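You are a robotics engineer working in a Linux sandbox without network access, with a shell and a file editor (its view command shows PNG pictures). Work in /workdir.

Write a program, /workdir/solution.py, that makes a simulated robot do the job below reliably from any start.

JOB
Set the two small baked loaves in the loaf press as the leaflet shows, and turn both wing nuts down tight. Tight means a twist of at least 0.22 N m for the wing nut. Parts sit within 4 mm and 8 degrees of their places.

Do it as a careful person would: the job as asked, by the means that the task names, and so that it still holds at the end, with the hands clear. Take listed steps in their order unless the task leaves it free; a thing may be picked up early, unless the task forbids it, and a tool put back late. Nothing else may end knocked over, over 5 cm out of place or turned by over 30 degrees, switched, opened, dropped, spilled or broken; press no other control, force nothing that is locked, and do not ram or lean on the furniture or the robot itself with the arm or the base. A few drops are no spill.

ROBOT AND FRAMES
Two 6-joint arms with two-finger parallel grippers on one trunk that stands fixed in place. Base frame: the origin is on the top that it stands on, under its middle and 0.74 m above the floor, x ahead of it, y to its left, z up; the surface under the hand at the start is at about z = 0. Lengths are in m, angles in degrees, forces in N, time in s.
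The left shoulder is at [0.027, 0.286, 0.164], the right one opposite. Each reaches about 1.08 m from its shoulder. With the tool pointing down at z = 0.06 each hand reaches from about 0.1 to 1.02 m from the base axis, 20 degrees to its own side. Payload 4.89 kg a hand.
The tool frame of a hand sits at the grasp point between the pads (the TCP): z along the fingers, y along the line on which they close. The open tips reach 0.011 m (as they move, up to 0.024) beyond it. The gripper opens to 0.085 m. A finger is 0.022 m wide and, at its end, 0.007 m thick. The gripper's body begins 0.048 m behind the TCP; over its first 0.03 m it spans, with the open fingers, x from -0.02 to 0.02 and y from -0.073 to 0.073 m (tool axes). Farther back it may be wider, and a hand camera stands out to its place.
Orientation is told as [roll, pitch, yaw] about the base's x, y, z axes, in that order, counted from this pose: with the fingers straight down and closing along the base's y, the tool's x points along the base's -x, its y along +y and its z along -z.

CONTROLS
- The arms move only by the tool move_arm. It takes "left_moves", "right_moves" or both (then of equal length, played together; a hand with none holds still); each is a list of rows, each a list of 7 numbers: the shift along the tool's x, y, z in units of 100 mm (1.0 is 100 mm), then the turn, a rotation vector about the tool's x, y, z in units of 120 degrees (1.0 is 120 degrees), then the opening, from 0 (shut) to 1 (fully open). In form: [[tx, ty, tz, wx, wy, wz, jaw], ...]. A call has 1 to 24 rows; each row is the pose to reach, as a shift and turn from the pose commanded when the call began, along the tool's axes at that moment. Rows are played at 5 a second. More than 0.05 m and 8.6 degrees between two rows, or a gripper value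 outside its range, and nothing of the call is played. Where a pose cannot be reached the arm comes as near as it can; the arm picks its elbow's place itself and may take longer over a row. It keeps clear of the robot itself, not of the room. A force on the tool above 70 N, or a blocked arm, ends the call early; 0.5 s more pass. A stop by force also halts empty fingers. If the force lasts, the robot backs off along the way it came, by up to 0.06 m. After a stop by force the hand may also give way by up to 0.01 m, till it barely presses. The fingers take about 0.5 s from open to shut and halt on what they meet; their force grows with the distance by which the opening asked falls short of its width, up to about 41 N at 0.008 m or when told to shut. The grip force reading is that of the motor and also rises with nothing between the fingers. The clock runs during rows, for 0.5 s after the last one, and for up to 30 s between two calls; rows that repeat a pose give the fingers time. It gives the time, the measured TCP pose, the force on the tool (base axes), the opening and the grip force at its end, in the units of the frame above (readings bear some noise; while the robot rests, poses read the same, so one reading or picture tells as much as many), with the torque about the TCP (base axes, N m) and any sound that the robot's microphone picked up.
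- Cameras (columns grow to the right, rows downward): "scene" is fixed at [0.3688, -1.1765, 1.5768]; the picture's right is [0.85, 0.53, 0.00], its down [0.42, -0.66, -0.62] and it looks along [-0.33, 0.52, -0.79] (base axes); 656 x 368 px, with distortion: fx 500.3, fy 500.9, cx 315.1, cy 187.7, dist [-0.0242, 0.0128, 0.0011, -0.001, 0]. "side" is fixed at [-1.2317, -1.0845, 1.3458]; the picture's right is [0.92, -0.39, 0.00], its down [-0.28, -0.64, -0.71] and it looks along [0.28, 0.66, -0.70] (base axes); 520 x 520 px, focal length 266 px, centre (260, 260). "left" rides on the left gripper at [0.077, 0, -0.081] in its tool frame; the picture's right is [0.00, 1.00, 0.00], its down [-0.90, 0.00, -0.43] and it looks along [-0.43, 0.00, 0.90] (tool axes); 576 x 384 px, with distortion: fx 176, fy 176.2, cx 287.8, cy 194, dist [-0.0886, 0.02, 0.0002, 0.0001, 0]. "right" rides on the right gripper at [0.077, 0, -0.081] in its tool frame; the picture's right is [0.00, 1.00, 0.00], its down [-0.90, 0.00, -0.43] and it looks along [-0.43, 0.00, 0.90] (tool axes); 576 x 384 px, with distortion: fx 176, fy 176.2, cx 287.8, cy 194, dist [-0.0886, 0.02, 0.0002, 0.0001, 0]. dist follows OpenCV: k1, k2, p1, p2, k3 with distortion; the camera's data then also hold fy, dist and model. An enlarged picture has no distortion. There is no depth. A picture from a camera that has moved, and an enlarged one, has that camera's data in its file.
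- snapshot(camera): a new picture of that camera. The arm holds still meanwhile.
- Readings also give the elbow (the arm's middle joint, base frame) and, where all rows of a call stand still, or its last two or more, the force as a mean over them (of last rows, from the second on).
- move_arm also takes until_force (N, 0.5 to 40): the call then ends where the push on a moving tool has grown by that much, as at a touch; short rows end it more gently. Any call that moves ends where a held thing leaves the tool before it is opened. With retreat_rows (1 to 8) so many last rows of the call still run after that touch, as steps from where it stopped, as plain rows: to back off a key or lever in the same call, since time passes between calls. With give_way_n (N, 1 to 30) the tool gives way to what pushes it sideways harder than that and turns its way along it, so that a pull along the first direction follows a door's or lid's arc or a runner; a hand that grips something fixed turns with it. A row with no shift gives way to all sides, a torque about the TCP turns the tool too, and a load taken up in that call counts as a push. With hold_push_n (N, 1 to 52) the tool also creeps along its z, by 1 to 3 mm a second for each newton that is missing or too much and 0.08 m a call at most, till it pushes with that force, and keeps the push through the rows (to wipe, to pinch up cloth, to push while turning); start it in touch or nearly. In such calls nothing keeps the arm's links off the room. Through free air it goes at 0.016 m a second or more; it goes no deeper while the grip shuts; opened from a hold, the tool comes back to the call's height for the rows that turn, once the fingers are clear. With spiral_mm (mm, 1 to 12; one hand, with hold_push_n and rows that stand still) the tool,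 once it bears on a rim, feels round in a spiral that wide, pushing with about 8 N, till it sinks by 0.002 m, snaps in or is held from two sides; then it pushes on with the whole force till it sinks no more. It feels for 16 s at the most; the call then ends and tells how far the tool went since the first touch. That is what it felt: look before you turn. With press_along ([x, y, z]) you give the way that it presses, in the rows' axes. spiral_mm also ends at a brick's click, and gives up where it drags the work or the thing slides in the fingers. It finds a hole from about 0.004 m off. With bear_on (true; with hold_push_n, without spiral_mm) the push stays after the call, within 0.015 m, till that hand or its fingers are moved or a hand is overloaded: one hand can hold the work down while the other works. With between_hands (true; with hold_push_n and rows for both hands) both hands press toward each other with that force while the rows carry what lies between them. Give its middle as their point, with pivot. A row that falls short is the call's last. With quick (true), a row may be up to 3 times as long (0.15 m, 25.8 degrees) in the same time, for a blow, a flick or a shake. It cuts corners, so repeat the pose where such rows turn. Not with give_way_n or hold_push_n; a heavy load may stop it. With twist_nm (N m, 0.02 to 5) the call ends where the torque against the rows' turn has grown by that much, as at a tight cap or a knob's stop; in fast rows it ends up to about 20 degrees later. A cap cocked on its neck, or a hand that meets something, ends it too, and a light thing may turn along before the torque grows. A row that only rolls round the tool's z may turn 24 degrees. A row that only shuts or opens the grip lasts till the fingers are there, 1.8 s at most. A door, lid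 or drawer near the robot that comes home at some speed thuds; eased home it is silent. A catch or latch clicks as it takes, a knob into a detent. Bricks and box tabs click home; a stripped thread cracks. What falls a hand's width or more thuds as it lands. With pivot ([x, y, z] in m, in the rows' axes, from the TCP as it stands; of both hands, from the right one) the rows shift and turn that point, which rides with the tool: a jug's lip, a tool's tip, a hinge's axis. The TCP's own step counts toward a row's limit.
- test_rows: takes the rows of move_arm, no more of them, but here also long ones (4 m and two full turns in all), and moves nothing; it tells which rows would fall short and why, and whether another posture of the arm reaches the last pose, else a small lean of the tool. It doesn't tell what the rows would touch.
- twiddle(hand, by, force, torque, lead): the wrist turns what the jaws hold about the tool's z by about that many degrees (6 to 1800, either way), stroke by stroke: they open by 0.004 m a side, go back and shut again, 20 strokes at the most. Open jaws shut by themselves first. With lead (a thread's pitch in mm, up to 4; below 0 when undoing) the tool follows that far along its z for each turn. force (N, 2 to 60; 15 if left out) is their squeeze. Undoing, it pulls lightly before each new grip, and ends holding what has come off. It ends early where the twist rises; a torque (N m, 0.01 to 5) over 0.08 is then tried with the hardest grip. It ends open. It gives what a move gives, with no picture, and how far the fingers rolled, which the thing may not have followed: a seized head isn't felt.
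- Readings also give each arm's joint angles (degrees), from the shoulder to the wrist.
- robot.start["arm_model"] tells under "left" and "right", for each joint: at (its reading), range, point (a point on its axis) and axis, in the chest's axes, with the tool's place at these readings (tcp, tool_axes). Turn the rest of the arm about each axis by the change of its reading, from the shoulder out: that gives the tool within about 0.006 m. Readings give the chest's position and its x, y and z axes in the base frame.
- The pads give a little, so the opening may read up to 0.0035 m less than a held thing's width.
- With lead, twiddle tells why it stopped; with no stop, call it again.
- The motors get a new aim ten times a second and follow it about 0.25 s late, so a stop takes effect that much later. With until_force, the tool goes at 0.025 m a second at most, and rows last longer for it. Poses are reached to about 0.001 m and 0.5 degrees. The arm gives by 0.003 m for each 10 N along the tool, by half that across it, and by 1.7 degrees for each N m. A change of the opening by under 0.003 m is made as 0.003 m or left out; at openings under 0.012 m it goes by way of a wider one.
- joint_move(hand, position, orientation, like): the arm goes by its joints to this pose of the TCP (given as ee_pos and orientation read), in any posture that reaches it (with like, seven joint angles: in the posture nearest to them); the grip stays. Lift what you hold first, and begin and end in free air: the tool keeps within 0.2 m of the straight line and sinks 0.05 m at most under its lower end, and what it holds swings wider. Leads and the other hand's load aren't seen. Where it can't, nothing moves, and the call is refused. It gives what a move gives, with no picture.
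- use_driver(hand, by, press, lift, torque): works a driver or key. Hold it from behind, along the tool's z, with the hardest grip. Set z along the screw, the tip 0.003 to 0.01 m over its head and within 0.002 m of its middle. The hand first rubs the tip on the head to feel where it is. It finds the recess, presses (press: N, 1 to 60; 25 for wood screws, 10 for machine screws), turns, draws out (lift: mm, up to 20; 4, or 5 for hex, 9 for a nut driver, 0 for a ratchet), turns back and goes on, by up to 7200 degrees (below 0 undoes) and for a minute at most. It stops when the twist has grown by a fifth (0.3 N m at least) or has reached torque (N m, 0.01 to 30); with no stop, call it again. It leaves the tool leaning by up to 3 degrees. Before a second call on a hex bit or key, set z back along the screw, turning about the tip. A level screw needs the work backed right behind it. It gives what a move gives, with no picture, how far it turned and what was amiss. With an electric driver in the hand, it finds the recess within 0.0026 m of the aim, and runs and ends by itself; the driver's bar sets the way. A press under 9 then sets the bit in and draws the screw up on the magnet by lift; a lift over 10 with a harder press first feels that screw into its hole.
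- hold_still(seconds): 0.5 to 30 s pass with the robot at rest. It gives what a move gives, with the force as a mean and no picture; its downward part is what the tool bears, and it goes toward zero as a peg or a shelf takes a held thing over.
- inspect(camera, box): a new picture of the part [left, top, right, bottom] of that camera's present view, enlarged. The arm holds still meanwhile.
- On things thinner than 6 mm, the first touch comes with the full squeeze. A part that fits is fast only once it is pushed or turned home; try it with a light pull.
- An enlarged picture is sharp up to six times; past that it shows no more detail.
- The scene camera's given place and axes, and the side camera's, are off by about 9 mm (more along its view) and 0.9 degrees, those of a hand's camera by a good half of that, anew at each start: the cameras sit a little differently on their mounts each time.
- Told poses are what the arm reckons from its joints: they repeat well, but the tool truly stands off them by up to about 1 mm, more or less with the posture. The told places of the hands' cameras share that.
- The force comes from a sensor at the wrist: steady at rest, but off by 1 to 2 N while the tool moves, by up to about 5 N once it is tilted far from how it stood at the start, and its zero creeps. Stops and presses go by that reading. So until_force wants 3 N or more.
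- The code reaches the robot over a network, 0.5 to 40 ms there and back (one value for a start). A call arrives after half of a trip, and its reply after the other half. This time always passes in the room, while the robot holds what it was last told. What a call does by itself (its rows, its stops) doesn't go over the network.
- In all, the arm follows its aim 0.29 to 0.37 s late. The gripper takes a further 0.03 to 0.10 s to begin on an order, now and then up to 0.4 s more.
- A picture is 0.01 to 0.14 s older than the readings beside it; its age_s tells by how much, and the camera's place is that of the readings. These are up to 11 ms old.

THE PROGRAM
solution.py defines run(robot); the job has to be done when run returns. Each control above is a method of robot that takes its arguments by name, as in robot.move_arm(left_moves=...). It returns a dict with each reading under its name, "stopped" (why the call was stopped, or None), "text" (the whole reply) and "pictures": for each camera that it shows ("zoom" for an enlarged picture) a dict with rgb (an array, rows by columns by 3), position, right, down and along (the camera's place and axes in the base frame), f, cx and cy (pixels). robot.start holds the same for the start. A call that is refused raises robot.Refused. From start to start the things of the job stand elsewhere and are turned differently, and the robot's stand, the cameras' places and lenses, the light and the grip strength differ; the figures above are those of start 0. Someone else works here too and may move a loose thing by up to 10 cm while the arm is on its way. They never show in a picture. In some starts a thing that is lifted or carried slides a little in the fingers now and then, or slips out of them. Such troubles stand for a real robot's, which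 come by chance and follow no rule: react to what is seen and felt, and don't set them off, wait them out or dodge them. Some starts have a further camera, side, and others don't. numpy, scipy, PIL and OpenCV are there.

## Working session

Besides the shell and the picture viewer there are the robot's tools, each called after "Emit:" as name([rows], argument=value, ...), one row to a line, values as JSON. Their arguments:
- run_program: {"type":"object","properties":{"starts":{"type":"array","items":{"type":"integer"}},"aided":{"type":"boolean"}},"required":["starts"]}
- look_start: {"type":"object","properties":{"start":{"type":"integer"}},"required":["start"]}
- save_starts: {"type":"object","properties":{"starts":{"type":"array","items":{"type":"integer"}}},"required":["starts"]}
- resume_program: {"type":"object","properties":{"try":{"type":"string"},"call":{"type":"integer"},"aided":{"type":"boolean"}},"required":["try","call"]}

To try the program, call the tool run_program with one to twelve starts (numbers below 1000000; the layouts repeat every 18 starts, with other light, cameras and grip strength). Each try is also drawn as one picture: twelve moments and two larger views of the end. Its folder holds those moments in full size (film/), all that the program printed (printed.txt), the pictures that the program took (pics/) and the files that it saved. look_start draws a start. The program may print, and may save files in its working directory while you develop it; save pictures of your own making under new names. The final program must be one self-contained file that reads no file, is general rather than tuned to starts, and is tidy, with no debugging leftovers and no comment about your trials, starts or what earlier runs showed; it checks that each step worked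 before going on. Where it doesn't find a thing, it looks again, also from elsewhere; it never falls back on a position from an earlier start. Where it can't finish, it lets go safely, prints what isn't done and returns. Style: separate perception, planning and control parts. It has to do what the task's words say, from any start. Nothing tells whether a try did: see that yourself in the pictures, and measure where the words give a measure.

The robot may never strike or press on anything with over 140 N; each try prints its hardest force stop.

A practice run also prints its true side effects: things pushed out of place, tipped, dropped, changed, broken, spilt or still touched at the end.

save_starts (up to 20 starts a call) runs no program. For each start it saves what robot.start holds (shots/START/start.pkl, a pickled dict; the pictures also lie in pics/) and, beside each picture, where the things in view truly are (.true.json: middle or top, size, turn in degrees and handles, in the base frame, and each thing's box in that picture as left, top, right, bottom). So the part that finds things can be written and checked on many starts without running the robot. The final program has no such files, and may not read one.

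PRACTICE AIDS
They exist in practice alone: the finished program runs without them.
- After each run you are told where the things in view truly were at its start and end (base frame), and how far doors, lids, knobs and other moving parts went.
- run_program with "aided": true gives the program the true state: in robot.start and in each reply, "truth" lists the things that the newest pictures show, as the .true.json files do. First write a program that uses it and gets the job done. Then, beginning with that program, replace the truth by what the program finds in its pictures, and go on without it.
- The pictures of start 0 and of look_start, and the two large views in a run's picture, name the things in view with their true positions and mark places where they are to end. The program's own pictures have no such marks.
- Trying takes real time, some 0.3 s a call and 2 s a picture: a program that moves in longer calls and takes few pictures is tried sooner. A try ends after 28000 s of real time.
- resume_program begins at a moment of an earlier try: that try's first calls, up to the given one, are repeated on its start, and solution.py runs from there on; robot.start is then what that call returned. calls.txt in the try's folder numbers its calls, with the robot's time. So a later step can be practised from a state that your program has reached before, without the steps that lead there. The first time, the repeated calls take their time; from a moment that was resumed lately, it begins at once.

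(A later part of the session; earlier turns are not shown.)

```bash
cd /workdir; for s in 142 158 141 126 159; do echo == $s; awk '/FORCE RIDGE/{p=1} p' runs/036_start$s/notes.txt | grep -E "FORCE|found|feel True|finds_seated|PICK|_measure_hold" | cut -c1-150; done
```

```text
== 142
  176 #146 FORCE RIDGE (0, 4)
  179 #148   feel True left [0.3 0.2 5.7] dF [ 0.  -0.1  1.6]
  291 #232   found [279.5  97.   60. ] err[-0.5  0.   0. ] yaw0.1 tilt4.4/5
  306 #241 PICK mould left [488.4 347.7  38.4] cost 0.0+0.0+0.2 tilt 0/0 
  336 #264   fit _measure_hold mould 0.52 seen0.71 d [-0.6  0.2  0.9 -0.   0.   0. ] err[-0.8 -0.8  0.8] yaw-0.3 tilt0.2/0
  339 #267   fit _measure_hold mould 0.52 seen0.70 d [ 0.2  0.7 -0.  -0.   0.  -0. ] err[-0.5  0.6  1. ] yaw0.2 tilt0.2/0
  342 #269   feel True left [ 0.4 -0.3  7.8] dF [ 0.3 -0.7  1.8]
  345 #271   feel True left [ 0.3 -0.4  2.9] dF [0.6 0.3 2.1]
  349 #275   fit finds_seated mould 0.67 seen0.93 d [ 0.8  0.8  1.  -0.  -0.  -0.4] err[-0.3  0.6  0.4] yaw-0.0 tilt0.0/0
  353 #284 PICK mould left [279.5  97.   60. ] cost 0.0+0.1+0.1 tilt 4/0 
  371 #305   fit _measure_hold mould 0.54 seen0.71 d [-0.5 -0.  -0.  -0.   0.  -0. ] err[ 0.1 -0.   0.4] yaw0.1 tilt0.1/1
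  374 #308   fit _measure_hold mould 0.57 seen0.68 d [-0.   0.1 -0.   0.  -0.   0. ] err[-0.4 -0.6  0.5] yaw-0.4 tilt0.1/1
  376 #309 FORCE RIDGE (0, 0)
  379 #311   feel True left [-0.3 -0.   1.9] dF [ 0.1  0.2 -0.1]
  439 #357   found [277.3  98.   57.5] err[ 0.3 -0.   0.5] yaw-0.3 tilt0.2/0
  453 #366 PICK mould left [277.3  98.   57.5] cost 0.0+0.2+0.2 tilt 15/15 
  470 #387   fit _measure_hold mould 0.66 seen0.68 d [-0.4 -0.2 -0.4 -0.1  0.  -0. ] err[ 0.1 -0.4  0. ] yaw0.4 tilt0.2/0
  473 #390   fit _measure_hold mould 0.69 seen0.68 d [ 0.1 -0.1  0.  -0.1  0.  -0. ] err[-0.4  0.3  0.8] yaw0.4 tilt0.2/0
  477 #392   feel True left [ 0.4 -0.1  2.7] dF [ 0.3 -0.3  1.1]
  481 #396   fit finds_seated mould 0.67 seen1.00 d [ 0.2  0.   0.7 -0.   0.  -0.1] err[-0.8  0.3  0.1] yaw0.3 tilt0.0/0
== 158
  181 #145 FORCE RIDGE (3, -3)
  183 #147   feel True left [0.  0.5 6. ] dF [-0.1 -0.8  2.2]
  237 #197   found [199.5 -59.3  60.7] err[-0.5 -0.3 -1.3] yaw-1.2 tilt0.2/0
  270 #209 PICK mould left [316.7 274.6  38.3] cost 0.0+0.0+0.3 tilt 0/0 
  295 #231   fit _measure_hold mould 0.50 seen0.78 d [-0.6 -0.1  0.7 -0.1  0.   0. ] err[-1.1 -1.   0.1] yaw-0.3 tilt0.3/0
  298 #234   fit _measure_hold mould 0.51 seen0.78 d [ 0.2  0.8  0.3  0.  -0.  -0. ] err[-1.2  0.2  0.6] yaw-0.3 tilt0.2/0
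  302 #236   feel True left [ 0.6 -0.4  7.1] dF [ 0.6 -0.4 -0.2]
  304 #238   feel True left [-0.4 -0.   2.3] dF [ 0.  -0.3  2.7]
  308 #242   fit finds_seated mould 0.69 seen0.93 d [-0.1  1.9  1.   0.  -0.  -0. ] err[-0.6  0.9  0.5] yaw-0.3 tilt0.0/0
  320 #254 PICK mould right [199.5 -59.3  60.7] cost 0.0+0.1+0.1 tilt 0/0 
  338 #275   fit _measure_hold mould 0.63 seen0.93 d [-0.4  0.  -0.2 -0.1  0.  -0. ] err[-1.1  1.  -1.1] yaw-0.1 tilt0.2/0
  341 #278   fit _measure_hold mould 0.63 seen0.86 d [-0.2 -0.7  0.4 -0.   0.  -0. ] err[-1.  -0.6 -0.1] yaw-0.1 tilt0.2/0
  342 #279 FORCE RIDGE (3, -3)
  345 #281   feel True left [0.2 0.2 5.5] dF [ 0.  -0.1  1.5]
  399 #328   found [200.2 -56.6  60.9] err[ 0.2  0.4 -1.1] yaw0.0 tilt0.3/0
  425 #337 PICK mould right [200.2 -56.6  60.9] cost 0.0+0.1+0.1 tilt 0/0 
  442 #358   fit _measure_hold mould 0.62 seen0.93 d [-0.4  0.2  0.6  0.  -0.  -0. ] err[-0.4  0.8 -0.4] yaw-0.0 tilt0.3/0
  445 #361   fit _measure_hold mould 0.62 seen0.86 d [-0.2 -0.5  0.3 -0.  -0.  -0. ] err[-0.8  0.1 -0.2] yaw0.5 tilt0.2/0
  449 #363   feel True left [ 0.4 -0.9  2.8] dF [-0.1  0.2 -0.1]
  452 #367   fit finds_seated mould 0.57 seen0.92 d [ 0.6 -0.1 -0.2 -0.   0.   0.1] err[-0.5  0.5 -0.8] yaw0.8 tilt0.0/0
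== 141
  249 #198 FORCE RIDGE (0, 0)
  252 #200   feel True left [-0.6  0.1  0.6] dF [-0.2 -0.1  1.7]
  294 #246   found [251.8  67.9  56.9] err[-0.2 -0.1 -0.1] yaw-0.7 tilt0.9/0
  310 #255 PICK mould left [251.8  67.9  56.9] cost 0.0+0.1+0.1 tilt 1/0 
  328 #276   fit _measure_hold mould 0.60 seen0.81 d [-1.4 -0.4 -1.1  0.  -0.  -0. ] err[-1.1 -0.5 -0.1] yaw-0.6 tilt0.2/0
  331 #279   fit _measure_hold mould 0.62 seen0.77 d [-0.3 -0.4  0.2 -0.1  0.   0. ] err[-1.2 -0.5  0.4] yaw-0.6 tilt0.3/0
  334 #281   feel True left [-0.1 -0.4  2.7] dF [ 0.   0.2 -0.4]
  338 #285   fit finds_seated mould 0.72 seen0.93 d [ 0.2  0.4  0.7 -0.  -0.   0.1] err[-1.2  0.3  0.1] yaw-0.3 tilt0.0/0
  342 #294 PICK mould left [403.9 399.3  36.1] cost 0.0+0.2+0.2 tilt 17/0 
  366 #316   fit _measure_hold mould 0.61 seen0.79 d [-1.6  0.1 -0.2 -0.  -0.  -0. ] err[-2.1 -1.   0.2] yaw-0.3 tilt0.4/1
  369 #319   fit _measure_hold mould 0.61 seen0.76 d [-0.2  0.   0.1 -0.   0.   0. ] err[-1.9 -0.4 -0.2] yaw-0.3 tilt0.3/1
  370 #320 FORCE RIDGE (0, 0)
  373 #322   feel True left [-0.  0.  5.] dF [-0.1 -0.4  1.9]
  428 #371   found [249.5 -35.2  60.1] err[-1.5 -0.2  1.1] yaw-0.5 tilt0.7/5
  468 #383 PICK mould left [249.5 -35.2  60.1] cost 0.0+0.2+0.2 tilt 1/0 
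  486 #404   fit _measure_hold mould 0.60 seen0.89 d [-1.6 -0.  -2.2  0.1 -0.  -0. ] err[-1.5 -0.8  0.1] yaw-0.4 tilt0.3/1
  489 #407   fit _measure_hold mould 0.66 seen0.93 d [-0.   1.3 -0.5  0.1 -0.  -0. ] err[-2.2  0.1  0.1] yaw-0.4 tilt0.3/1
  492 #409   feel True left [0.2 0.3 7.8] dF [ 0.  -0.6  2.2]
  494 #411   feel True left [0.  0.1 8.2] dF [ 0.  -0.2  0.6]
  497 #413   feel True left [0.1 0.4 6.8] dF [ 0.4 -0.1  2.5]
  499 #415   feel True left [0.  0.1 8.1] dF [-0.1 -0.1  1.5]
  502 #417   feel True left [-0.4  0.2  8.2] dF [ 0.3 -0.3  1.7]
  504 #420   fit _measure_hold mould 0.61 seen0.96 d [ 0.  -0.3 -0.2  0.  -0.  -0. ] err[-2.1  0.1 -0.2] yaw-0.4 tilt0.2/1
  507 #422   feel True left [-0.4  0.8  7.8] dF [-0.4  0.4  0.5]
  509 #424   feel True left [0.4 0.4 7.7] dF [ 0.3 -0.1  0.1]
  512 #426   feel True left [0.2 0.2 6.8] dF [-0.1 -0.3  2.3]
  514 #428   feel True left [-0.4  0.1  7.7] dF [-0.2 -0.1 -0.3]
  517 #430   feel True left [-0.2  0.5  7.4] dF [ 0.2 -0.7  1.8]
  519 #432   feel True left [-0.3  0.2  7.5] dF [ 0.1 -0.1  1.7]
  522 #434   feel True left [-0.6  0.1  7.3] dF [-0.1  0.1  2.3]
  524 #436   feel True left [-0.   0.5  7.4] dF [0.  0.1 1.7]
  527 #438   feel True left [-0.1  0.4  7.4] dF [ 0.4 -0.3  1.7]
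  529 #440   feel True left [-0.1  0.1  7.3] dF [ 0.1 -0.3  1.9]
  532 #442   feel True left [0.1 0.1 7.5] dF [ 0.  -0.2  0.5]
  534 #444   feel True left [-0.4 -0.2  7.1] dF [ 0.1 -0.2  1.5]
  536 #446   feel True left [-0.5  0.5  7.4] dF [0.2 0.  1.5]
  539 #448   feel True left [-0.3  0.6  2.7] dF [-0.2 -0.1  1.9]
  543 #452   fit finds_seated mould 0.74 seen1.00 d [-1.  -1.7  0.9  0.  -0.  -0.1] err[-1.2  0.2  0.3] yaw-0.5 tilt0.0/0
== 126
  250 #199 FORCE RIDGE (3, -3)
  253 #201   feel True left [-0.2  0.1  4.3] dF [-0.7  0.2  2.1]
  365 #285   found [235.9  55.3  62. ] err[-0.1  0.3  0. ] yaw-0.5 tilt1.5/0
  381 #294 PICK mould left [235.9  55.3  62. ] cost 0.0+0.1+0.1 tilt 2/0 
  399 #315   fit _measure_hold mould 0.54 seen0.73 d [ 0.1  0.2 -0.5 -0.  -0.  -0. ] err[ 0.3 -0.  -0.9] yaw-0.6 tilt0.2/0
  402 #318   fit _measure_hold mould 0.56 seen0.69 d [ 0.1  0.2 -0.2 -0.1 -0.  -0. ] err[ 0.4  0.1 -1. ] yaw-0.6 tilt0.2/0
  406 #320   feel True left [-0.3 -0.7  1.2] dF [0.3 0.3 1.4]
  410 #324   fit finds_seated mould 0.64 seen1.00 d [-0.3 -0.3  0.2 -0.  -0.  -0.1] err[-0.3  0.4 -0.4] yaw-0.6 tilt0.0/0
  414 #333 PICK mould left [462.7 391.9  37. ] cost 0.0+0.1+0.2 tilt 15/0 
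  447 #356   fit _measure_hold mould 0.52 seen0.73 d [-0.1  1.1  0.4  0.  -0.  -0. ] err[-0.4  0.9 -1. ] yaw0.7 tilt0.2/0
  450 #359   fit _measure_hold mould 0.52 seen0.72 d [ 0.1 -0.3  0.6  0.   0.  -0. ] err[-0.1  0.1 -0.5] yaw0.7 tilt0.2/0
  451 #360 FORCE RIDGE (4, 0)
  454 #362   feel True left [0.7 0.2 5.2] dF [0.6 0.1 2. ]
  509 #411   found [248.1 -49.   61.7] err[ 0.1  0.  -0.3] yaw-0.0 tilt1.0/0
  530 #423 PICK mould left [248.1 -49.   61.7] cost 0.0+0.2+0.2 tilt 1/0 
  553 #444   fit _measure_hold mould 0.53 seen0.73 d [ 0.  -0.2 -0.4 -0.  -0.  -0. ] err[-0.  -0.4 -0.7] yaw0.3 tilt0.1/0
  556 #447   fit _measure_hold mould 0.54 seen0.73 d [ 0.2 -0.3 -0.  -0.  -0.  -0. ] err[ 0.4 -0.7 -0.4] yaw0.3 tilt0.2/0
  560 #449   feel True left [ 0.3 -0.3  1.6] dF [-0.3  0.2  2. ]
  563 #453   fit finds_seated mould 0.69 seen0.93 d [-0.2  0.8  0.5  0.  -0.   0.5] err[-0.2  0.9 -0.1] yaw-0.1 tilt0.0/0
== 159
  328 #250 FORCE RIDGE (0, 4)
  331 #252   feel True left [0.5 0.4 5.1] dF [ 0.  -0.1  1.6]
  444 #336   found [253.9  56.4  61.8] err[-0.1  0.4 -0.2] yaw-0.0 tilt0.9/0
  459 #345 PICK mould left [253.9  56.4  61.8] cost 0.0+0.1+0.1 tilt 1/0 
  476 #366   fit _measure_hold mould 0.57 seen0.93 d [-0.3 -1.1 -0.8  0.  -0.   0. ] err[-0.3 -1.1 -0.9] yaw-0.4 tilt0.2/1
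  479 #369   fit _measure_hold mould 0.55 seen0.90 d [-0.1 -0.  -0.   0.  -0.   0. ] err[-0.3 -0.9 -0.8] yaw-0.4 tilt0.2/1
  483 #371   feel True left [0.2 0.4 2.3] dF [-0.2  0.2  1.3]
  487 #375   fit finds_seated mould 0.66 seen0.93 d [ 0.3  1.5  0.6  0.  -0.  -0.1] err[-0.3  1.1 -0. ] yaw-0.4 tilt0.0/0
  490 #384 PICK mould left [403.  399.3  35.1] cost 0.0+0.2+0.2 tilt 18/0 
  515 #406   fit _measure_hold mould 0.59 seen0.93 d [-0.4 -0.5 -0.2 -0.1 -0.   0. ] err[-0.6 -0.2 -0.3] yaw-0.3 tilt0.1/1
  518 #409   fit _measure_hold mould 0.59 seen0.93 d [-0. -0.  0. -0.  0.  0.] err[-0.9 -0.8 -1. ] yaw-0.3 tilt0.1/1
  520 #410 FORCE RIDGE (4, 0)
  522 #412   feel True left [-0.3  0.4  4.6] dF [ 0.2 -0.1  2. ]
  578 #461   found [248.3 -50.2  59.7] err[-0.7 -0.2 -0.3] yaw0.0 tilt3.5/3
  605 #473 PICK mould left [248.3 -50.2  59.7] cost 0.0+0.2+0.2 tilt 4/0 
  623 #494   fit _measure_hold mould 0.58 seen0.93 d [-0.3 -0.2 -0.4 -0.   0.  -0. ] err[-0.6  0.1 -0.7] yaw-0.4 tilt0.2/0
  626 #497   fit _measure_hold mould 0.57 seen0.93 d [-0.1  0.3  0.2  0.   0.   0. ] err[-0.4  1.  -0.5] yaw-0.4 tilt0.2/0
  629 #499   feel True left [ 0.3 -0.8  2.1] dF [-0.1  0.7  1.4]
  633 #503   fit finds_seated mould 0.65 seen1.00 d [ 0.1 -0.7  0.5 -0.  -0.  -0.2] err[-0.2  0.6 -0.1] yaw-0.6 tilt0.0/0
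```

```bash
cd /workdir && wc -l src/*.py && cat src/v_handler.py
```

```text
   167 src/a_geometry.py
   316 src/b_edges.py
   107 src/c_shapes.py
   151 src/d_kinds.py
   317 src/e_finder.py
    85 src/f_scene.py
   175 src/l_grips.py
    93 src/m_kinematics.py
   109 src/n_room.py
    37 src/o_paths.py
   364 src/p_planner.py
   156 src/s_arms.py
    51 src/t_mover.py
   180 src/u_surveyor.py
   290 src/v_handler.py
   128 src/w_screwing.py
   192 src/x_job.py
  2918 total


# ======================================================================================
# Control: taking parts up and putting them in place
# ======================================================================================

def around(kind, T, border):
    """Corners of a box that holds a part and a border round it."""
    low, high = kind.shape.corners.min(0) - border, kind.shape.corners.max(0) + border
    return transform(T, np.array(list(itertools.product(*zip(low, high)))))


class Handler:
    """Takes parts up and sets them into their seats, one at a time."""
    # Where a blocked part is tried, along the camera's sight and across it; distances along it are seen less well.
    PROBES = 1.2 * MM * np.array(sorted(itertools.product(range(-3, 4), range(-2, 3)),
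                                        key=lambda cell: np.hypot(cell[0], 1.5 * cell[1])))
    PROBES_PER_PASS = (5, 19)
    # How far the part that carries a seat may be off its record: aside and up in millimetres, and in its yaw.
    HOST_SPREADS = {BASE.name: (0.6, FIXED, 0.1), MOULD.name: (1.2, 0.15, 0.5), PLATE.name: (0.7, 0.7, 0.5)}
    # Where a part that has slid in the fingers is looked for, in millimetres along the tool's x and z.
    SLIDES = ((0, 0), (0, 5), (0, 10), (5, 2), (-5, 2))

    def __init__(self, mover, surveyor, planner):
        self.mover, self.surveyor, self.planner = mover, surveyor, planner
        self.arms, self.scene = mover.arms, planner.scene
        self.hand = None  # the one that worked last

    def lose(self, thing, why):
        self.scene.lose(thing)
        raise Setback(f"a {thing.kind.name} {why}")

    def refit(self, thing, earlier=()):
        """Takes a close look at a resting part and corrects its pose."""
        view = self.surveyor.look(self.hand, around(thing.kind, thing.pose, 10 * MM))
        hold = thing.resting_belief()
        fit = self.scene.fitted(thing, [view], levelled(thing.pose), 4 * MM, hold)
        if fit.score < thing.kind.least_score:
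            self.scene.refute(thing)
            raise Setback(f"a {thing.kind.name} is not where it was")
        thing.pose = self.scene.fitted(thing, [view, *earlier], fit.pose, 1.5 * MM, hold).pose if earlier else fit.pose
        return view

    def pick(self, transfer):
        """Takes a part up a little, and returns the weight that the hand then bears."""
        hand, thing, grip, stance = transfer.hand, transfer.thing, transfer.grip, transfer.pick
        self.hand, thing.pose = hand, thing.pose @ stance.variant

        def tool(height=0.0):
            return moved(self.planner.as_gripped(thing.kind, thing.pose, grip) @ grip.tool, height * stance.up)

        self.mover.park(other(hand))
        self.arms.opening[hand] = stance.opening
        self.mover.travel(hand, stance.above)
        above = self.refit(thing)
        if distance(tool(), stance.tool) > 5 * MM or turn_between(tool(), stance.tool) > 8:
            raise Setback(f"a {thing.kind.name} lies otherwise than was planned for")
        self.arms.go(hand, tool(Planner.PICK_RISE - 0.01))
        if self.mover.feel(hand, tool(1.5 * MM), 6, 5 * MM) and distance(self.arms.aim[hand], tool()) > 4.5 * MM:
            raise Setback(f"the fingers met something on the way to a {thing.kind.name}")
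        self.arms.settle(hand)
        self.refit(thing, [above])
        unloaded = self.arms.force(hand)
        self._shut(grip, tool(0.0 if grip.fallen is None else -MM))
        if self.arms.squeeze(hand) < grip.least_squeeze:
            raise Setback(f"the grip is too weak to lift a {thing.kind.name}")
        self.mover.load = Load(hand, thing, inverse(tool()) @ thing.pose, grip, transfer)
        self._check_hold()
        self.mover.slide(hand, Planner.FIRST_LIFT * EZ, 0.01)
        self._check_hold()
        return (unloaded - self.arms.force(hand))[2]

    def drag(self, drag):
        """Raises one end of the base and sets it down at the end of a trail, where it has to be seen anew."""
        hand, tools = drag.hand, drag.tools
        try:
            if self.pick(drag) < 4:
                raise Setback("the end of the base has not come up")
            if not self.arms.play(hand, straight(self.arms.aim[hand], tools[0], 0.01) + list(tools[1:])):
                drag.thing.pose = drag.trail[-1]
                self.mover.feel(hand, moved(drag.trail[-1] @ drag.grip.tool, -2 * MM * EZ), 7, 3 * MM)
        finally:
            self.mover.load = None
            self.scene.lose(drag.thing)
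            self.arms.set_jaws(hand, drag.pick.opening)
        self.mover.slide(hand, Planner.PICK_RISE * EZ, 0.015)
        self.arms.settle(hand)

    def _shut(self, grip, tool):
        """Closes on a soft part just enough to hold it, and on anything else at first gently and then hard."""
        hand = self.hand
        self.arms.go(hand, tool @ shift(z=finger_reach(grip.width) - finger_reach(grip.width + grip.give)))
        if grip.give:
            self.arms.opening[hand] = grip.width
            self.arms.play(hand, [tool] * 3)
        else:
            for opening in (grip.width + 2 * MM, grip.width - 3 * MM, 0.0):
                self.arms.set_jaws(hand, opening)

    def _look_at_load(self):
        load = self.mover.load
        return self.surveyor.look(load.hand, around(load.thing.kind, load.thing.pose, 8 * MM))

    def _check_hold(self):
        """Makes sure that the jaws are still on the part, and moves its record along with the hand."""
        load = self.mover.load
        thing = load.thing
        thing.pose = self.arms.pose(load.hand) @ load.in_hand
        if load.grip.give:
            held = top_likeness(thing.kind, thing.pose, self._look_at_load()) > 0.35
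        elif load.grip.width < 6 * MM:
            held = self._measure_hold(self._look_at_load())
        else:
            held = abs(self.arms.gap(load.hand) - load.grip.width + MM) < 4.5 * MM
        if not held:
            self.mover.load = None
            self.lose(thing, "is not between the fingers")

    def _measure_hold(self, view):
        """Corrects the held part's pose in the hand, also if it has slid or swung. Tells whether it is seen there."""
        load, tool = self.mover.load, view.tool
        thing, guess = load.thing, tool @ load.in_hand
        ahead = unit(np.cross(tool[:3, 1], EZ))
        axes = pose(np.c_[ahead, tool[:3, 1], np.cross(ahead, tool[:3, 1])])
        play = FIXED if thing.kind in (BASE, BAR, MOULD) else 1.5  # the pads keep a part with flat sides square
        steady, swung = (FIXED, 0.1, play), (play, 8, play)
        fit = self.scene.fitted(thing, [view], guess, 2.5 * MM, belief([1.5 * MM, 0.4 * MM, 0.5 * MM], steady, axes))
        for turns, (x, z) in itertools.product((steady, swung), self.SLIDES):
            loose = belief([5 * MM, 0.4 * MM, 5 * MM], turns, axes)
            slid = self.scene.fitted(thing, [view], moved(guess, tool[:3, :3] @ [x * MM, 0, z * MM]), 5 * MM, loose)
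            if slid.score > fit.score + (0.2 if slid.pose[2, 3] > guess[2, 3] + 1.5 * MM else 0.06):
                fit = slid
        if fit.score > thing.kind.least_score:
            thing.pose, load.in_hand = fit.pose, inverse(tool) @ fit.pose
        return fit.score > thing.kind.least_score

    def measure_base(self, correct=True):
        """Makes sure in a wide view that the base is still there, and corrects its pose."""
        base = self.scene.base
        view = self.surveyor.look(self.hand, around(BASE, base.pose, 10 * MM), tiles=2)
        guess = self.scene.floor().level(BASE, levelled(base.pose)) if self.planner.is_steady(base.pose) else base.pose
        hold = belief([1.5 * MM, 1.5 * MM, FIXED * MM], [FIXED, FIXED, 0.5])
        fit = self.scene.fitted(base, [view], guess, 3 * MM, hold)
        if fit.score < BASE.least_score:
            self.lose(base, "is not where it was")
        if correct:
            self.scene.record(base, fit.pose)

    def measure_host(self, seat, view):
        """Corrects the pose of the part that carries a seat, if a close view shows enough of it."""
        aside, up, yaw = self.HOST_SPREADS[seat.host.kind.name]
        hold = belief([aside * MM, aside * MM, up * MM], [FIXED, FIXED, yaw])
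        fit = self.scene.fitted(seat.host, [view], seat.host.pose, 2.5 * MM, hold)
        if fit.score > seat.host.kind.least_score:
            self.scene.record(seat.host, fit.pose)

    def preview(self, transfer):
        """Measures a seat with the empty hand, from where the hand will stand with the part."""
        hand, seat = transfer.hand, transfer.seat
        self.mover.park(other(hand))
        self.hand, self.arms.opening[hand] = hand, transfer.grip.opening(Planner.RELEASE_SPARE)
        self.mover.travel(hand, transfer.place.above)
        self.measure_base()
        self.measure_host(seat, self.surveyor.look(hand, around(seat.kind, seat.pose, 12 * MM)))

    def _sight(self, seat, planned):
        """Measures the held part and its seat in one view, and returns the grip as it truly is."""
        load = self.mover.load
        thing = load.thing
        points = np.vstack([around(thing.kind, seat.pose @ seat.variants[0], 12 * MM),
                            around(thing.kind, thing.pose, 8 * MM)])
        view = self.surveyor.look(self.hand, points)
        if not (planned.give or self._measure_hold(view) or seat.host is None):
            raise Setback(f"a {thing.kind.name} is not seen to be held rightly")
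        if seat.host is not None and not seat.hidden:
            self.measure_host(seat, view)
        in_hand = unspun(load.in_hand, inverse(planned.tool)) if seat.any_turn else load.in_hand
        return replace(planned, tool=inverse(in_hand))

    def place(self, seat, planned, stance):
        """Brings the held part over a seat, lowers it in and lets it go."""
        hand, thing, hover = self.hand, self.mover.load.thing, seat.entry + (12 * MM if planned.give else 6 * MM)
        try:
            self.mover.travel(hand, stance.above)
        finally:
            self._check_hold()
        if seat.host is not None:
            self.measure_base(correct=not seat.hidden)
        grip = self._sight(seat, planned)
        for count in self.PROBES_PER_PASS:
            self._carry(seat.tool(stance.variant, grip, hover), settle=True)
            grip = self._sight(seat, planned)
            self._carry(seat.tool(stance.variant, grip, hover))
            if self._insert(seat, seat.tool(stance.variant, grip, seat.release_height(grip)), self.PROBES[:count]):
                break
        else:
            raise Setback(f"a {seat.kind.name} does not go into its place")
        self.arms.set_jaws(hand, grip.opening(Planner.RELEASE_SPARE))
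        self.mover.load = None
        sunk = min(0.0, (seat.pose @ stance.variant - thing.pose)[:3, 3] @ stance.up)
        thing.pose = thing.kind.landed(moved(thing.pose, sunk * stance.up))
        self.mover.slide(hand, stance.rise + 0.02 * stance.up, 0.015)
        self.arms.settle(hand)
        if seat.host is not None and not self.finds_seated(seat, thing):
            self.lose(thing, "is not seen in its place")

    def _carry(self, tool, settle=False):
        self.arms.go(self.hand, tool, 0.01)
        if settle:
            self.arms.settle(self.hand)
        self._check_hold()

    def _insert(self, seat, release, probes):
        """Lowers the held part, feeling round for the way in if it is blocked. Tells whether it got in."""
        up = seat.pose[:3, 2]
        ahead = unit(np.cross(release[:3, 1], up))

        def height():
            return (self.arms.pose(self.hand) - release)[:3, 3] @ up

        for aside in probes @ [ahead, np.cross(up, ahead)]:
            if aside.any():
                self._carry(moved(release, aside + (height() + 2.5 * MM) * up))
            self.mover.feel(self.hand, moved(release, aside - 1.5 * MM * seat.firm * up), 4, 2 * MM)
            self._check_hold()
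            if seat.host is None or height() < min(seat.entry / 2, 3.5 * MM):
                return True
        return False

    def finds_seated(self, seat, thing):
        """Looks whether a part sits in a seat, and books it there if it does."""
        kind = thing.kind
        upright = [T for T in seat.pose @ kind.symmetries if T[2, 2] > 0]
        seated = min(upright, key=lambda T: turn_between(T, thing.pose))
        if seat.any_turn:
            seated = unspun(seat.pose, thing.pose)
        view = self.surveyor.look(self.hand, around(kind, seated, 15 * MM))
        hold = belief([1.2 * MM, 1.2 * MM, 0.4 * MM], [FIXED, FIXED, 3])
        fit = self.scene.fitted(thing, [view], seated, 3 * MM, hold)
        if fit.score > kind.least_score and top_likeness(kind, fit.pose, view) > 0.4:
            self.scene.record(thing, fit.pose)
            seat.book(thing)
        return thing.placed

    def look_into(self, seat, thing):
        """Goes to see, from one side and then from another, whether a lost part has ended in a seat."""
        place, yaw = seat.pose[:3, 3] + seat.entry * EZ, heading(seat.pose[:3, 1] * np.sign(seat.pose[0, 1]))
        self.hand = HANDS[bool(place[1] < 0)]
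        for swerve, lean in ((0, 10), (np.copysign(60, -place[1]), 25)):
            if not thing.placed and self.surveyor.stand_over(self.hand, place, yaw + swerve, lean, 0.17):
                self.measure_base()
                self.finds_seated(seat, thing)
        return thing.placed

    def unload(self):
        """Tries once more to bring the held part to the seat that it was taken for, or else puts it down."""
        load = self.mover.load
        self.hand, transfer, load.transfer = load.hand, load.transfer, None
        self.mover.park(other(load.hand))
        grip = replace(load.grip, tool=inverse(load.in_hand))
        seats = [transfer.seat] if transfer and transfer.seat.host is not None else []
        reach = self.mover.router.reach(load.hand, [load.thing])
        for seat in itertools.chain(seats, self.planner.dumps(load.thing)):
            stance = self.planner.leaving(reach, seat, grip)
            if stance and self.mover.way(load.hand, stance.above, [stance.tool]):
                return self.place(seat, grip, stance)
        self._let_down()

    def _let_down(self):
        """Lowers the held part straight down until it meets something, and leaves it there."""
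        load = self.mover.load
        height = transform(load.thing.pose, load.thing.kind.skin)[:, 2].min()
        self.mover.feel(load.hand, moved(self.arms.aim[load.hand], -height * EZ), 4, 5 * MM)
        self._check_hold()
        self.arms.set_jaws(load.hand, load.grip.opening(Planner.RELEASE_SPARE))
        self.mover.load = None
        self.lose(load.thing, "had to be put down where it was")

    def withdraw(self):
        """Frees the working hand after a setback."""
        hand = self.hand
        if hand is None:
            return
        if self.mover.load is None and self.arms.opening[hand] < self.arms.gap(hand) + MM:
            self.arms.set_jaws(hand, self.arms.gap(hand) + 0.012)
        if self.arms.aim[hand][2, 3] < 0.25:
            self.mover.slide(hand, 0.045 * EZ)
        self.arms.settle(hand)
        if self.mover.load:
            self._check_hold()
```

```bash
cd /workdir && cat src/x_job.py
```

```text
# ======================================================================================
# The job
# ======================================================================================

Step = collections.namedtuple("Step", "name is_done work")


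class Job:
    """Works on the first of the leaflet's steps that is not done, and sets things in order after each setback."""
    ROUNDS = 24

    def __init__(self, robot):
        start = robot.start
        chest = pose(np.array(start["chest axes"]).T, start["chest position"])
        kinematics = {hand: Kinematics(start["arm_model"][hand], chest) for hand in HANDS}
        self.arms = Arms(robot)
        feet, hands = [arm.points[0] for arm in kinematics.values()], [self.arms.pose(hand)[:3, 3] for hand in HANDS]
        self.scene = Scene(feet, hands)
        self.planner = Planner(Router(kinematics, self.scene))
        self.mover = Mover(self.arms, self.planner.router)
        self.surveyor = Surveyor(self.mover, {hand: HandCamera(self.arms, hand) for hand in HANDS}, self.scene)
        self.handler = Handler(self.mover, self.surveyor, self.planner)
        self.doubts = collections.Counter()  # how often each part has been gone for with each hand and grip
        self.steps = self._steps()

    def _steps(self):
        base, moulds, plates, sides = self.scene.base, self.scene.of_kind(MOULD), self.scene.of_kind(PLATE), (-1, 1)
        nuts = [Screwing(self.handler, nut_seat(base, side)) for side in sides]
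        return [
            Step("finding the parts", lambda: self.surveyor.calibrated, self.surveyor.survey),
            Step("setting the base level", lambda: base.placed, self._steady_base),
            self._filling("the moulds", [mould_seat(base, side) for side in sides]),
            self._filling("the loaves", [loaf_seat(mould) for mould in moulds]),
            self._filling("the pressing plates", [plate_seat(mould) for mould in moulds]),
            self._filling("the spacers", [spacer_seat(plate) for plate in plates]),
            self._filling("the bar", [bar_seat(base)]),
            self._filling("the washers", [washer_seat(base, side) for side in sides]),
            self._filling("the wing nuts", [nut.seat for nut in nuts]),
            Step("running the wing nuts down", lambda: all(nut.seated for nut in nuts),
                 lambda: next(nut for nut in nuts if not nut.seated).run_down()),
            Step("tightening the wing nuts", lambda: all(nut.tight for nut in nuts),
                 lambda: next(nut for nut in nuts if not nut.tight).tighten()),
        ]

    def _filling(self, name, seats):
        return Step(name, lambda: all(seat.thing for seat in seats),
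                    lambda: self._fill_one([seat for seat in seats if not seat.thing]))

    def undone(self):
        return [step for step in self.steps if not step.is_done()]

    def work(self):
        rounds, setbacks, shaken = collections.Counter(), collections.Counter(), False
        while self.undone():
            step = self.undone()[0]
            rounds[step.name] += 1
            if rounds[step.name] > self.ROUNDS:
                raise Unfinished("it has been tried too often")
            try:
                if shaken:
                    self._recover(look_round=setbacks[step.name] % 3 == 0)
                    shaken = False
                if not step.is_done():
                    step.work()
            except (Setback, ArithmeticError, LookupError, ValueError) as setback:
                setbacks[step.name], shaken = setbacks[step.name] + 1, True
                print(f"Setback: {setback}.")

    def _recover(self, look_round):
        self.handler.withdraw()
        if self.surveyor.calibrated:
            if self.scene.base.lost:
                self.surveyor.search(self.scene.base)
            if self.mover.load:
                self.handler.unload()
            if look_round:
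                self.surveyor.refresh()

    def _cost(self, plan):
        """The cost of a transfer or a drag, raised for trying the same again and for changing hands."""
        doubts = self.doubts[plan.thing, plan.hand, id(plan.grip)]
        return plan.cost + 0.5 * doubts + 0.2 * (plan.hand != self.handler.hand)

    def _note_try(self, plan):
        self.doubts[plan.thing, plan.hand, id(plan.grip)] += 1

    def _tries(self, thing):
        return sum(count for (tried, *_), count in self.doubts.items() if tried is thing)

    def _carry_out(self, transfers):
        """Carries out the first of the transfers for which there are ways. Tells whether there was one."""
        transfer = next(filter(self.mover.rehearses, transfers), None)
        if transfer:
            self._note_try(transfer)
            if transfer.seat.hidden:
                self.handler.preview(transfer)
            self.handler.pick(transfer)
            self.handler.place(transfer.seat, transfer.grip, transfer.place)
        return transfer is not None

    def _steady_base(self):
        """Brings a base that overhangs the board onto it: at first as a whole, or else end by end."""
        base = self.scene.base
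        if base.lost:
            self.surveyor.search(base)
        tries = self._tries(base)
        if tries < 8 and not self.planner.is_steady(base.pose):
            for seat in self.planner.level_places(base)[:1]:
                self._make_room(seat.pose @ seat.variants[0])
            places = self.planner.level_places(base)
            ways = (self._drag_base, self._lift_base) if tries else (self._lift_base, self._drag_base)
            if any(way(base, places) for way in ways):
                return
        self._make_room(base.pose)
        base.placed = True

    def _lift_base(self, base, places):
        lifted = self._carry_out(itertools.islice(self.planner.lifts(base, places), Planner.CHOICES))
        if lifted:
            self.handler.refit(base)
        return lifted

    def _drag_base(self, base, places):
        for drag in itertools.islice(self.planner.drags(base, places, self._cost), 2 * Planner.CHOICES):
            self.mover.park(other(drag.hand))
            if self.mover.way(drag.hand, drag.pick.above, [drag.pick.tool, *thinned(drag.tools, 10)]):
                self._note_try(drag)
                self.handler.drag(drag)
                return True
        return False

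    def _make_room(self, place):
        """Stands aside the wing nuts that lie so close to the base's place that the filled press would hem them in."""
        slab, standing = BASE.solids[0].at(place), [rest for rest in NUT.landings if rest.tilt < 45]
        for nut in self.scene.of_kind(NUT):
            if nut.pose is None or self._tries(nut) > 3:
                continue
            if nut.lost:
                self.surveyor.search(nut)
            if nut.pose[2, 2] < 0.7 and slab.distances(nut.middle[None])[0] < 0.07:
                self._carry_out(self.planner.removals(nut, standing, [slab]))

    def _fill_one(self, seats):
        """Brings a part on towards one of the empty seats."""
        loose = [thing for thing in self.scene.of_kind(seats[0].kind) if not thing.placed]
        for thing in loose:
            if thing.lost and self._turns_up_seated(thing, [seat for seat in seats if not seat.shallow]):
                return
        if not self._carry_out(self.planner.choices([thing for thing in loose if not thing.lost], seats, self._cost)):
            for thing in loose:
                self.scene.lose(thing)
            raise Setback(f"no hand can take a {loose[0].kind.name} where it lies")

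    def _turns_up_seated(self, thing, seats):
        """Looks for a lost part, and tells whether it has ended in one of the seats."""
        reach = np.inf if thing in self.surveyor.missed else 0.04
        near = [seat for seat in seats
                if thing.pose is not None and np.hypot(*(seat.pose[:3, 3] - thing.middle)[:2]) < reach]
        if not any(self.handler.look_into(seat, thing) for seat in near):
            self.surveyor.search(thing)
            for seat in seats:
                if seat.holds(thing.pose):
                    seat.book(thing)
        return thing.placed

    def _empty_hand(self):
        if self.mover.load:
            self.mover.load.transfer = None
            self.handler.unload()

    def clear_hands(self):
        """Puts down whatever is held, and takes both hands up out of the way."""
        withdraw = self.handler.withdraw
        parkings = [functools.partial(self.mover.park, hand) for hand in HANDS]
        for action in (withdraw, self._empty_hand, withdraw, *parkings):
            try:
                action()
            except Setback as setback:
                print(f"While clearing the hands: {setback}.")


def run(robot):
    job = Job(robot)
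    try:
        job.work()
        print("The loaves are in the press, and both wing nuts are tight.")
    except Unfinished as reason:
        print(f"Not done, because {reason}: {', '.join(step.name for step in job.undone())}.")
    finally:
        job.clear_hands()
```

```bash
cd /workdir && cat src/l_grips.py && cat src/t_mover.py
```

```text
# ======================================================================================
# Planning: how each part is held, and where it belongs
# ======================================================================================

def finger_reach(gap):
    """How far the finger tips stand beyond the TCP at an opening."""
    return np.sqrt(0.0575 ** 2 - (gap / 2 - 0.0057) ** 2) - 0.033


@dataclass
class Grip:
    tool: np.ndarray  # the pose of the tool in the part's frame
    width: float      # the opening while it holds the part
    cost: float = 0.0
    give: float = 0.0     # how far a soft part is then squeezed
    fallen: float = None  # for a grip whose finger tips graze the floor: the tilt of the part that it suits
    least_squeeze: float = -np.inf  # the grip force without which it does not bear the part

    def opening(self, spare):
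        """The opening at which the fingers clear the part by so much."""
        return min(self.width + self.give + spare, FULL_OPENING)

    @property
    def awkwardness(self):
        return self.cost + angle(self.tool[:3, 2], -EZ) / 20

    @property
    def lowest(self):
        """The height of the shut finger tips' lowest corner in the part's frame."""
        reach = finger_reach(self.width)
        corners = [(x, y * self.width, reach) for x in (-11 * MM, 11 * MM) for y in (-0.5, 0.5)]
        return transform(self.tool, corners)[:, 2].min()


def grips(width, height, inset, leans, across=(90,), along=0, aside=0, cost=0.0, give=0):
    """Grips whose finger tips reach an inset past a point of the part, with the camera on either side.

    The jaws close at the angles `across` to the part's length, and the tool leans about that line.
    """
    tips = shift(z=inset * MM - finger_reach(width * MM))
    point = shift(along * MM, aside * MM, height * MM)
    return [Grip(point @ turn(EZ, way - 90) @ turn(EY, lean) @ DOWN @ turn(EZ, side) @ tips,
                 width * MM, cost + 0.3 * (side > 0 and lean > 0), give * MM)
            for way in across for lean in leans for side in (0, 180)]


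def grazing_grips(tilt, height, lean, cost):
    """Tip-to-tip grips of a fallen wing nut, which reach down to the floor because a wing's tip lies on it.

    The nut is widest at the given height over the floor; that place comes near the fingers' lowest corners.
    """
    tip = turn(EX, tilt)
    corner = transform(tip, 16.8 * MM * EZ) - MM * np.array([0, max(11 - lean / 2.4, 4.5), height])
    level = shift(*corner) @ turn(EX, lean) @ shift(y=11 * MM) @ turn(EX, -lean)
    return [replace(grip, tool=inverse(tip) @ level @ grip.tool, fallen=tilt)
            for grip in grips(42, 0, 0, [lean], across=(0,), cost=cost)]


def endwise_grips(tilt):
    """Rough grips of a fallen wing nut across its wings, for getting it out of a narrow place."""
    tip = turn(EX, tilt)
    points = transform(tip, NUT.skin)
    middle = shift(0, (points[:, 1].min() + points[:, 1].max()) / 2, points[:, 2].min())
    return [replace(grip, tool=inverse(tip) @ middle @ grip.tool, fallen=tilt)
            for grip in grips(17, 2.5, 0, [0, 25], cost=8.0)]


GRIPS = {
    "base": [replace(grip, least_squeeze=28) for grip in grips(66, 20, 1.7, [0])],
    "mould": (grips(58, 43, 10, [0, 15, 30]) + grips(58, 43, 10, [0, 15, 30], along=20, cost=0.6)
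              + grips(58, 36, 8, [45, 55], along=27, cost=3.0)                      # standing on its end
              + grips(58, 18, 8, [125, 135], along=27, cost=3.0)                    # upside down
              + grips(2.5, 38, 0, [45], across=(0,), along=44.5, aside=10, cost=3.0)  # on its side: by an end wall
              + grips(2.5, 38, 0, [45], across=(0,), along=-44.5, aside=10, cost=3.0)),
    "loaf": (grips(73, 33, 8, [0, 30, 36, 42, 50], across=(0,), give=9)
             + grips(41, 33, 8, [0, 15, 30], cost=4.0, give=7)
             + grips(41, 30, 8, [45], along=25, cost=4.0, give=7)),                   # standing on its end
    "plate": (grips(16, 22, 8, [0, 20, 35]) + grips(16, 22, 8, [0, 20, 35], across=(0, 30, 60, 120, 150), cost=0.3)
              + grips(83, 4, 0, [80, 90, 100], across=(0,), cost=4.0)                 # on its knob: by its edges
              + grips(49, 4, 5, [95, 105, 115, 165], along=18, cost=3.0)),
    "spacer": (grips(32, 20, 8, [0, 15, 30, 45, 60, 75, 90])
               + [replace(grip, tool=shift(z=15 * MM) @ turn(EX, 90) @ grip.tool)     # lying: by its ends
                  for grip in grips(30, 0, 6, [0], cost=3.0)]),
    "bar": (grips(32, 8, 5, [0], along=-20)[:1] + grips(32, 8, 5, [0, 15, 30], cost=1.0)
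            + grips(32, 8, 5, [0], along=45, cost=2.0) + grips(32, 8, 5, [0], along=-45, cost=2.0)),
    "washer": grips(24, 2, 4.5, [0]) + grips(24, 2, 1.7, [0], cost=1.0) + grips(24, 2, 3.5, [15], cost=1.0),
    "wing nut": (grips(42, 16.8, 10.8, [0], across=(0,)) + grips(42, 16.8, 8, [20, 35], across=(0,))
                 + grazing_grips(90, 8.5, 0, 0.0) + grazing_grips(90, 8.5, 12, 3.0)
                 + grazing_grips(124, 4.2, 20, 0.0) + grazing_grips(124, 4.2, 34, 1.5)
                 + endwise_grips(90) + endwise_grips(124)),
}
POST_GRIPS = grips(15, 88, 12, [0, 25, -25, -45], along=STUD_X)
SCREWING_GRIP = GRIPS["wing nut"][0]           # by the tips of the wings
FORK_GRIP = grips(21, 16.8, 6.7, [0])[0]       # loosely astride the wings, which then bear on the fingers' edges


@dataclass(eq=False)
class Seat:
    """The place of a part on the part that carries it. Heights count up from that place."""
    kind: Kind
    host: Thing
    offset: np.ndarray
    entry: float                    # the height at which the part first meets its guide
    release: float = 0.0            # the height at which it is let go
    finger_floor: float = -np.inf   # the height below which the finger tips find no room
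    firm: bool = True               # whether it may be pressed into place
    hidden: bool = False            # whether the held part hides it from the hand's camera
    any_turn: bool = False          # whether the part's turn about its own z is of no matter
    ways: np.ndarray = None         # its allowed poses there, if not the upright ones
    thing: Thing = None             # the part that has been put there

    @property
    def pose(self):
        return self.offset if self.host is None else self.host.pose @ self.offset

    @property
    def variants(self):
        """All the poses, in the seat's frame, in which the part is rightly placed."""
        if self.ways is not None:
            return self.ways
        if self.any_turn and not self.kind.is_round:
            return np.array([turn(EZ, yaw) for yaw in range(0, 360, 15)])
        return self.kind.symmetries

    @property
    def shallow(self):
        """Whether only touch can tell a part that is in the seat from one that sits on its rim."""
        return self.entry < 6 * MM

    def holds(self, T):
        """Whether a part with this pose sits in the seat."""
        return any(distance(T, right) < 3 * MM and turn_between(T, right) < 10 for right in self.pose @ self.variants)

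    def book(self, thing):
        self.thing, thing.placed = thing, True

    def release_height(self, grip):
        return max(self.release, self.finger_floor - grip.lowest)

    def tool(self, variant, grip, height):
        """The pose of a tool that holds the part at a height over the seat."""
        return self.pose @ shift(z=height) @ variant @ grip.tool


def mould_seat(base, side):
    return Seat(MOULD, base, shift(side * SEAT_X * MM, 0, SEAT_Z * MM), entry=4 * MM, hidden=True)


def loaf_seat(mould):
    return Seat(LOAF, mould, shift(z=4 * MM), entry=50 * MM, finger_floor=52 * MM, firm=False)


def plate_seat(mould):
    return Seat(PLATE, mould, shift(z=44 * MM), entry=10 * MM, release=1.5 * MM, firm=False)


def spacer_seat(plate):
    return Seat(SPACER, plate, shift(z=8 * MM), entry=21 * MM, release=2.5 * MM, firm=False, any_turn=True)


def bar_seat(base):
    return Seat(BAR, base, shift(z=SHOULDER_Z * MM), entry=(STUD_TOP_Z - SHOULDER_Z) * MM)


def washer_seat(base, side):
    return Seat(WASHER, base, shift(side * STUD_X * MM, 0, 114 * MM), entry=(STUD_TOP_Z - 114) * MM,
                finger_floor=1.5 * MM, any_turn=True)


def nut_seat(base, side):
    """Where a wing nut rests on the first thread of a stud, before it is turned."""
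    return Seat(NUT, base, shift(side * STUD_X * MM, 0, 125 * MM), entry=(STUD_TOP_Z - 125) * MM,
                release=1.5 * MM, any_turn=True)


class Mover:
    """Takes one hand at a time along planned routes, with the other one out of the way."""
    ROUTES_TRIED = 6

    def __init__(self, arms, router):
        self.arms, self.router = arms, router
        self.load = None

    def _routes(self, hand, target):
        load = self.load if self.load and self.load.hand == hand else None
        gap = max(self.arms.gap(hand), self.arms.opening[hand])
        return itertools.islice(self.router.routes(hand, self.arms.aim, target, gap, load), self.ROUTES_TRIED)

    def way(self, hand, target, onward=()):
        """A route to a pose that the robot expects to manage, as it does the poses after it; or None."""
        room = Arms.ROWS_PER_CALL - len(onward)
        return next((path for path in self._routes(hand, target)
                     if self.arms.can_play(hand, thinned(path, room) + list(onward))), None)

    def travel(self, hand, target):
        """Goes to a pose and comes to rest there."""
        path = self.way(hand, target)
        if path is None:
            raise Setback(f"the {hand} hand finds no free way")
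        stopped = self.arms.play(hand, path)
        self.arms.settle(hand)
        if stopped:
            raise Setback(f"the {hand} hand was stopped on its way")

    def park(self, hand):
        if distance(self.arms.aim[hand], PARKED[hand]) > 0.01:
            self.travel(hand, PARKED[hand])

    def rehearses(self, transfer):
        """Whether there are ways for the whole of a transfer."""
        hand, pick, place = transfer.hand, transfer.pick, transfer.place
        self.park(other(hand))
        load = Load(hand, transfer.thing, inverse(transfer.grip.tool), transfer.grip)
        lifted = {**self.arms.aim, hand: moved(pick.tool, Planner.FIRST_LIFT * EZ)}
        carries = itertools.islice(self.router.routes(hand, lifted, place.above, load.grip.width, load), 2)
        return any(self.way(hand, pick.above, [pick.tool, *thinned(carry, 12), place.tool]) for carry in carries)

    def slide(self, hand, offset, step=0.03):
        """Moves the tool straight by an offset."""
        self.arms.go(hand, moved(self.arms.aim[hand], offset), step)

    def feel(self, hand, target, force, step):
        """Moves slowly towards a pose; tells whether it met something on the way."""
        return bool(self.arms.go(hand, target, step, until_force=force))
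```

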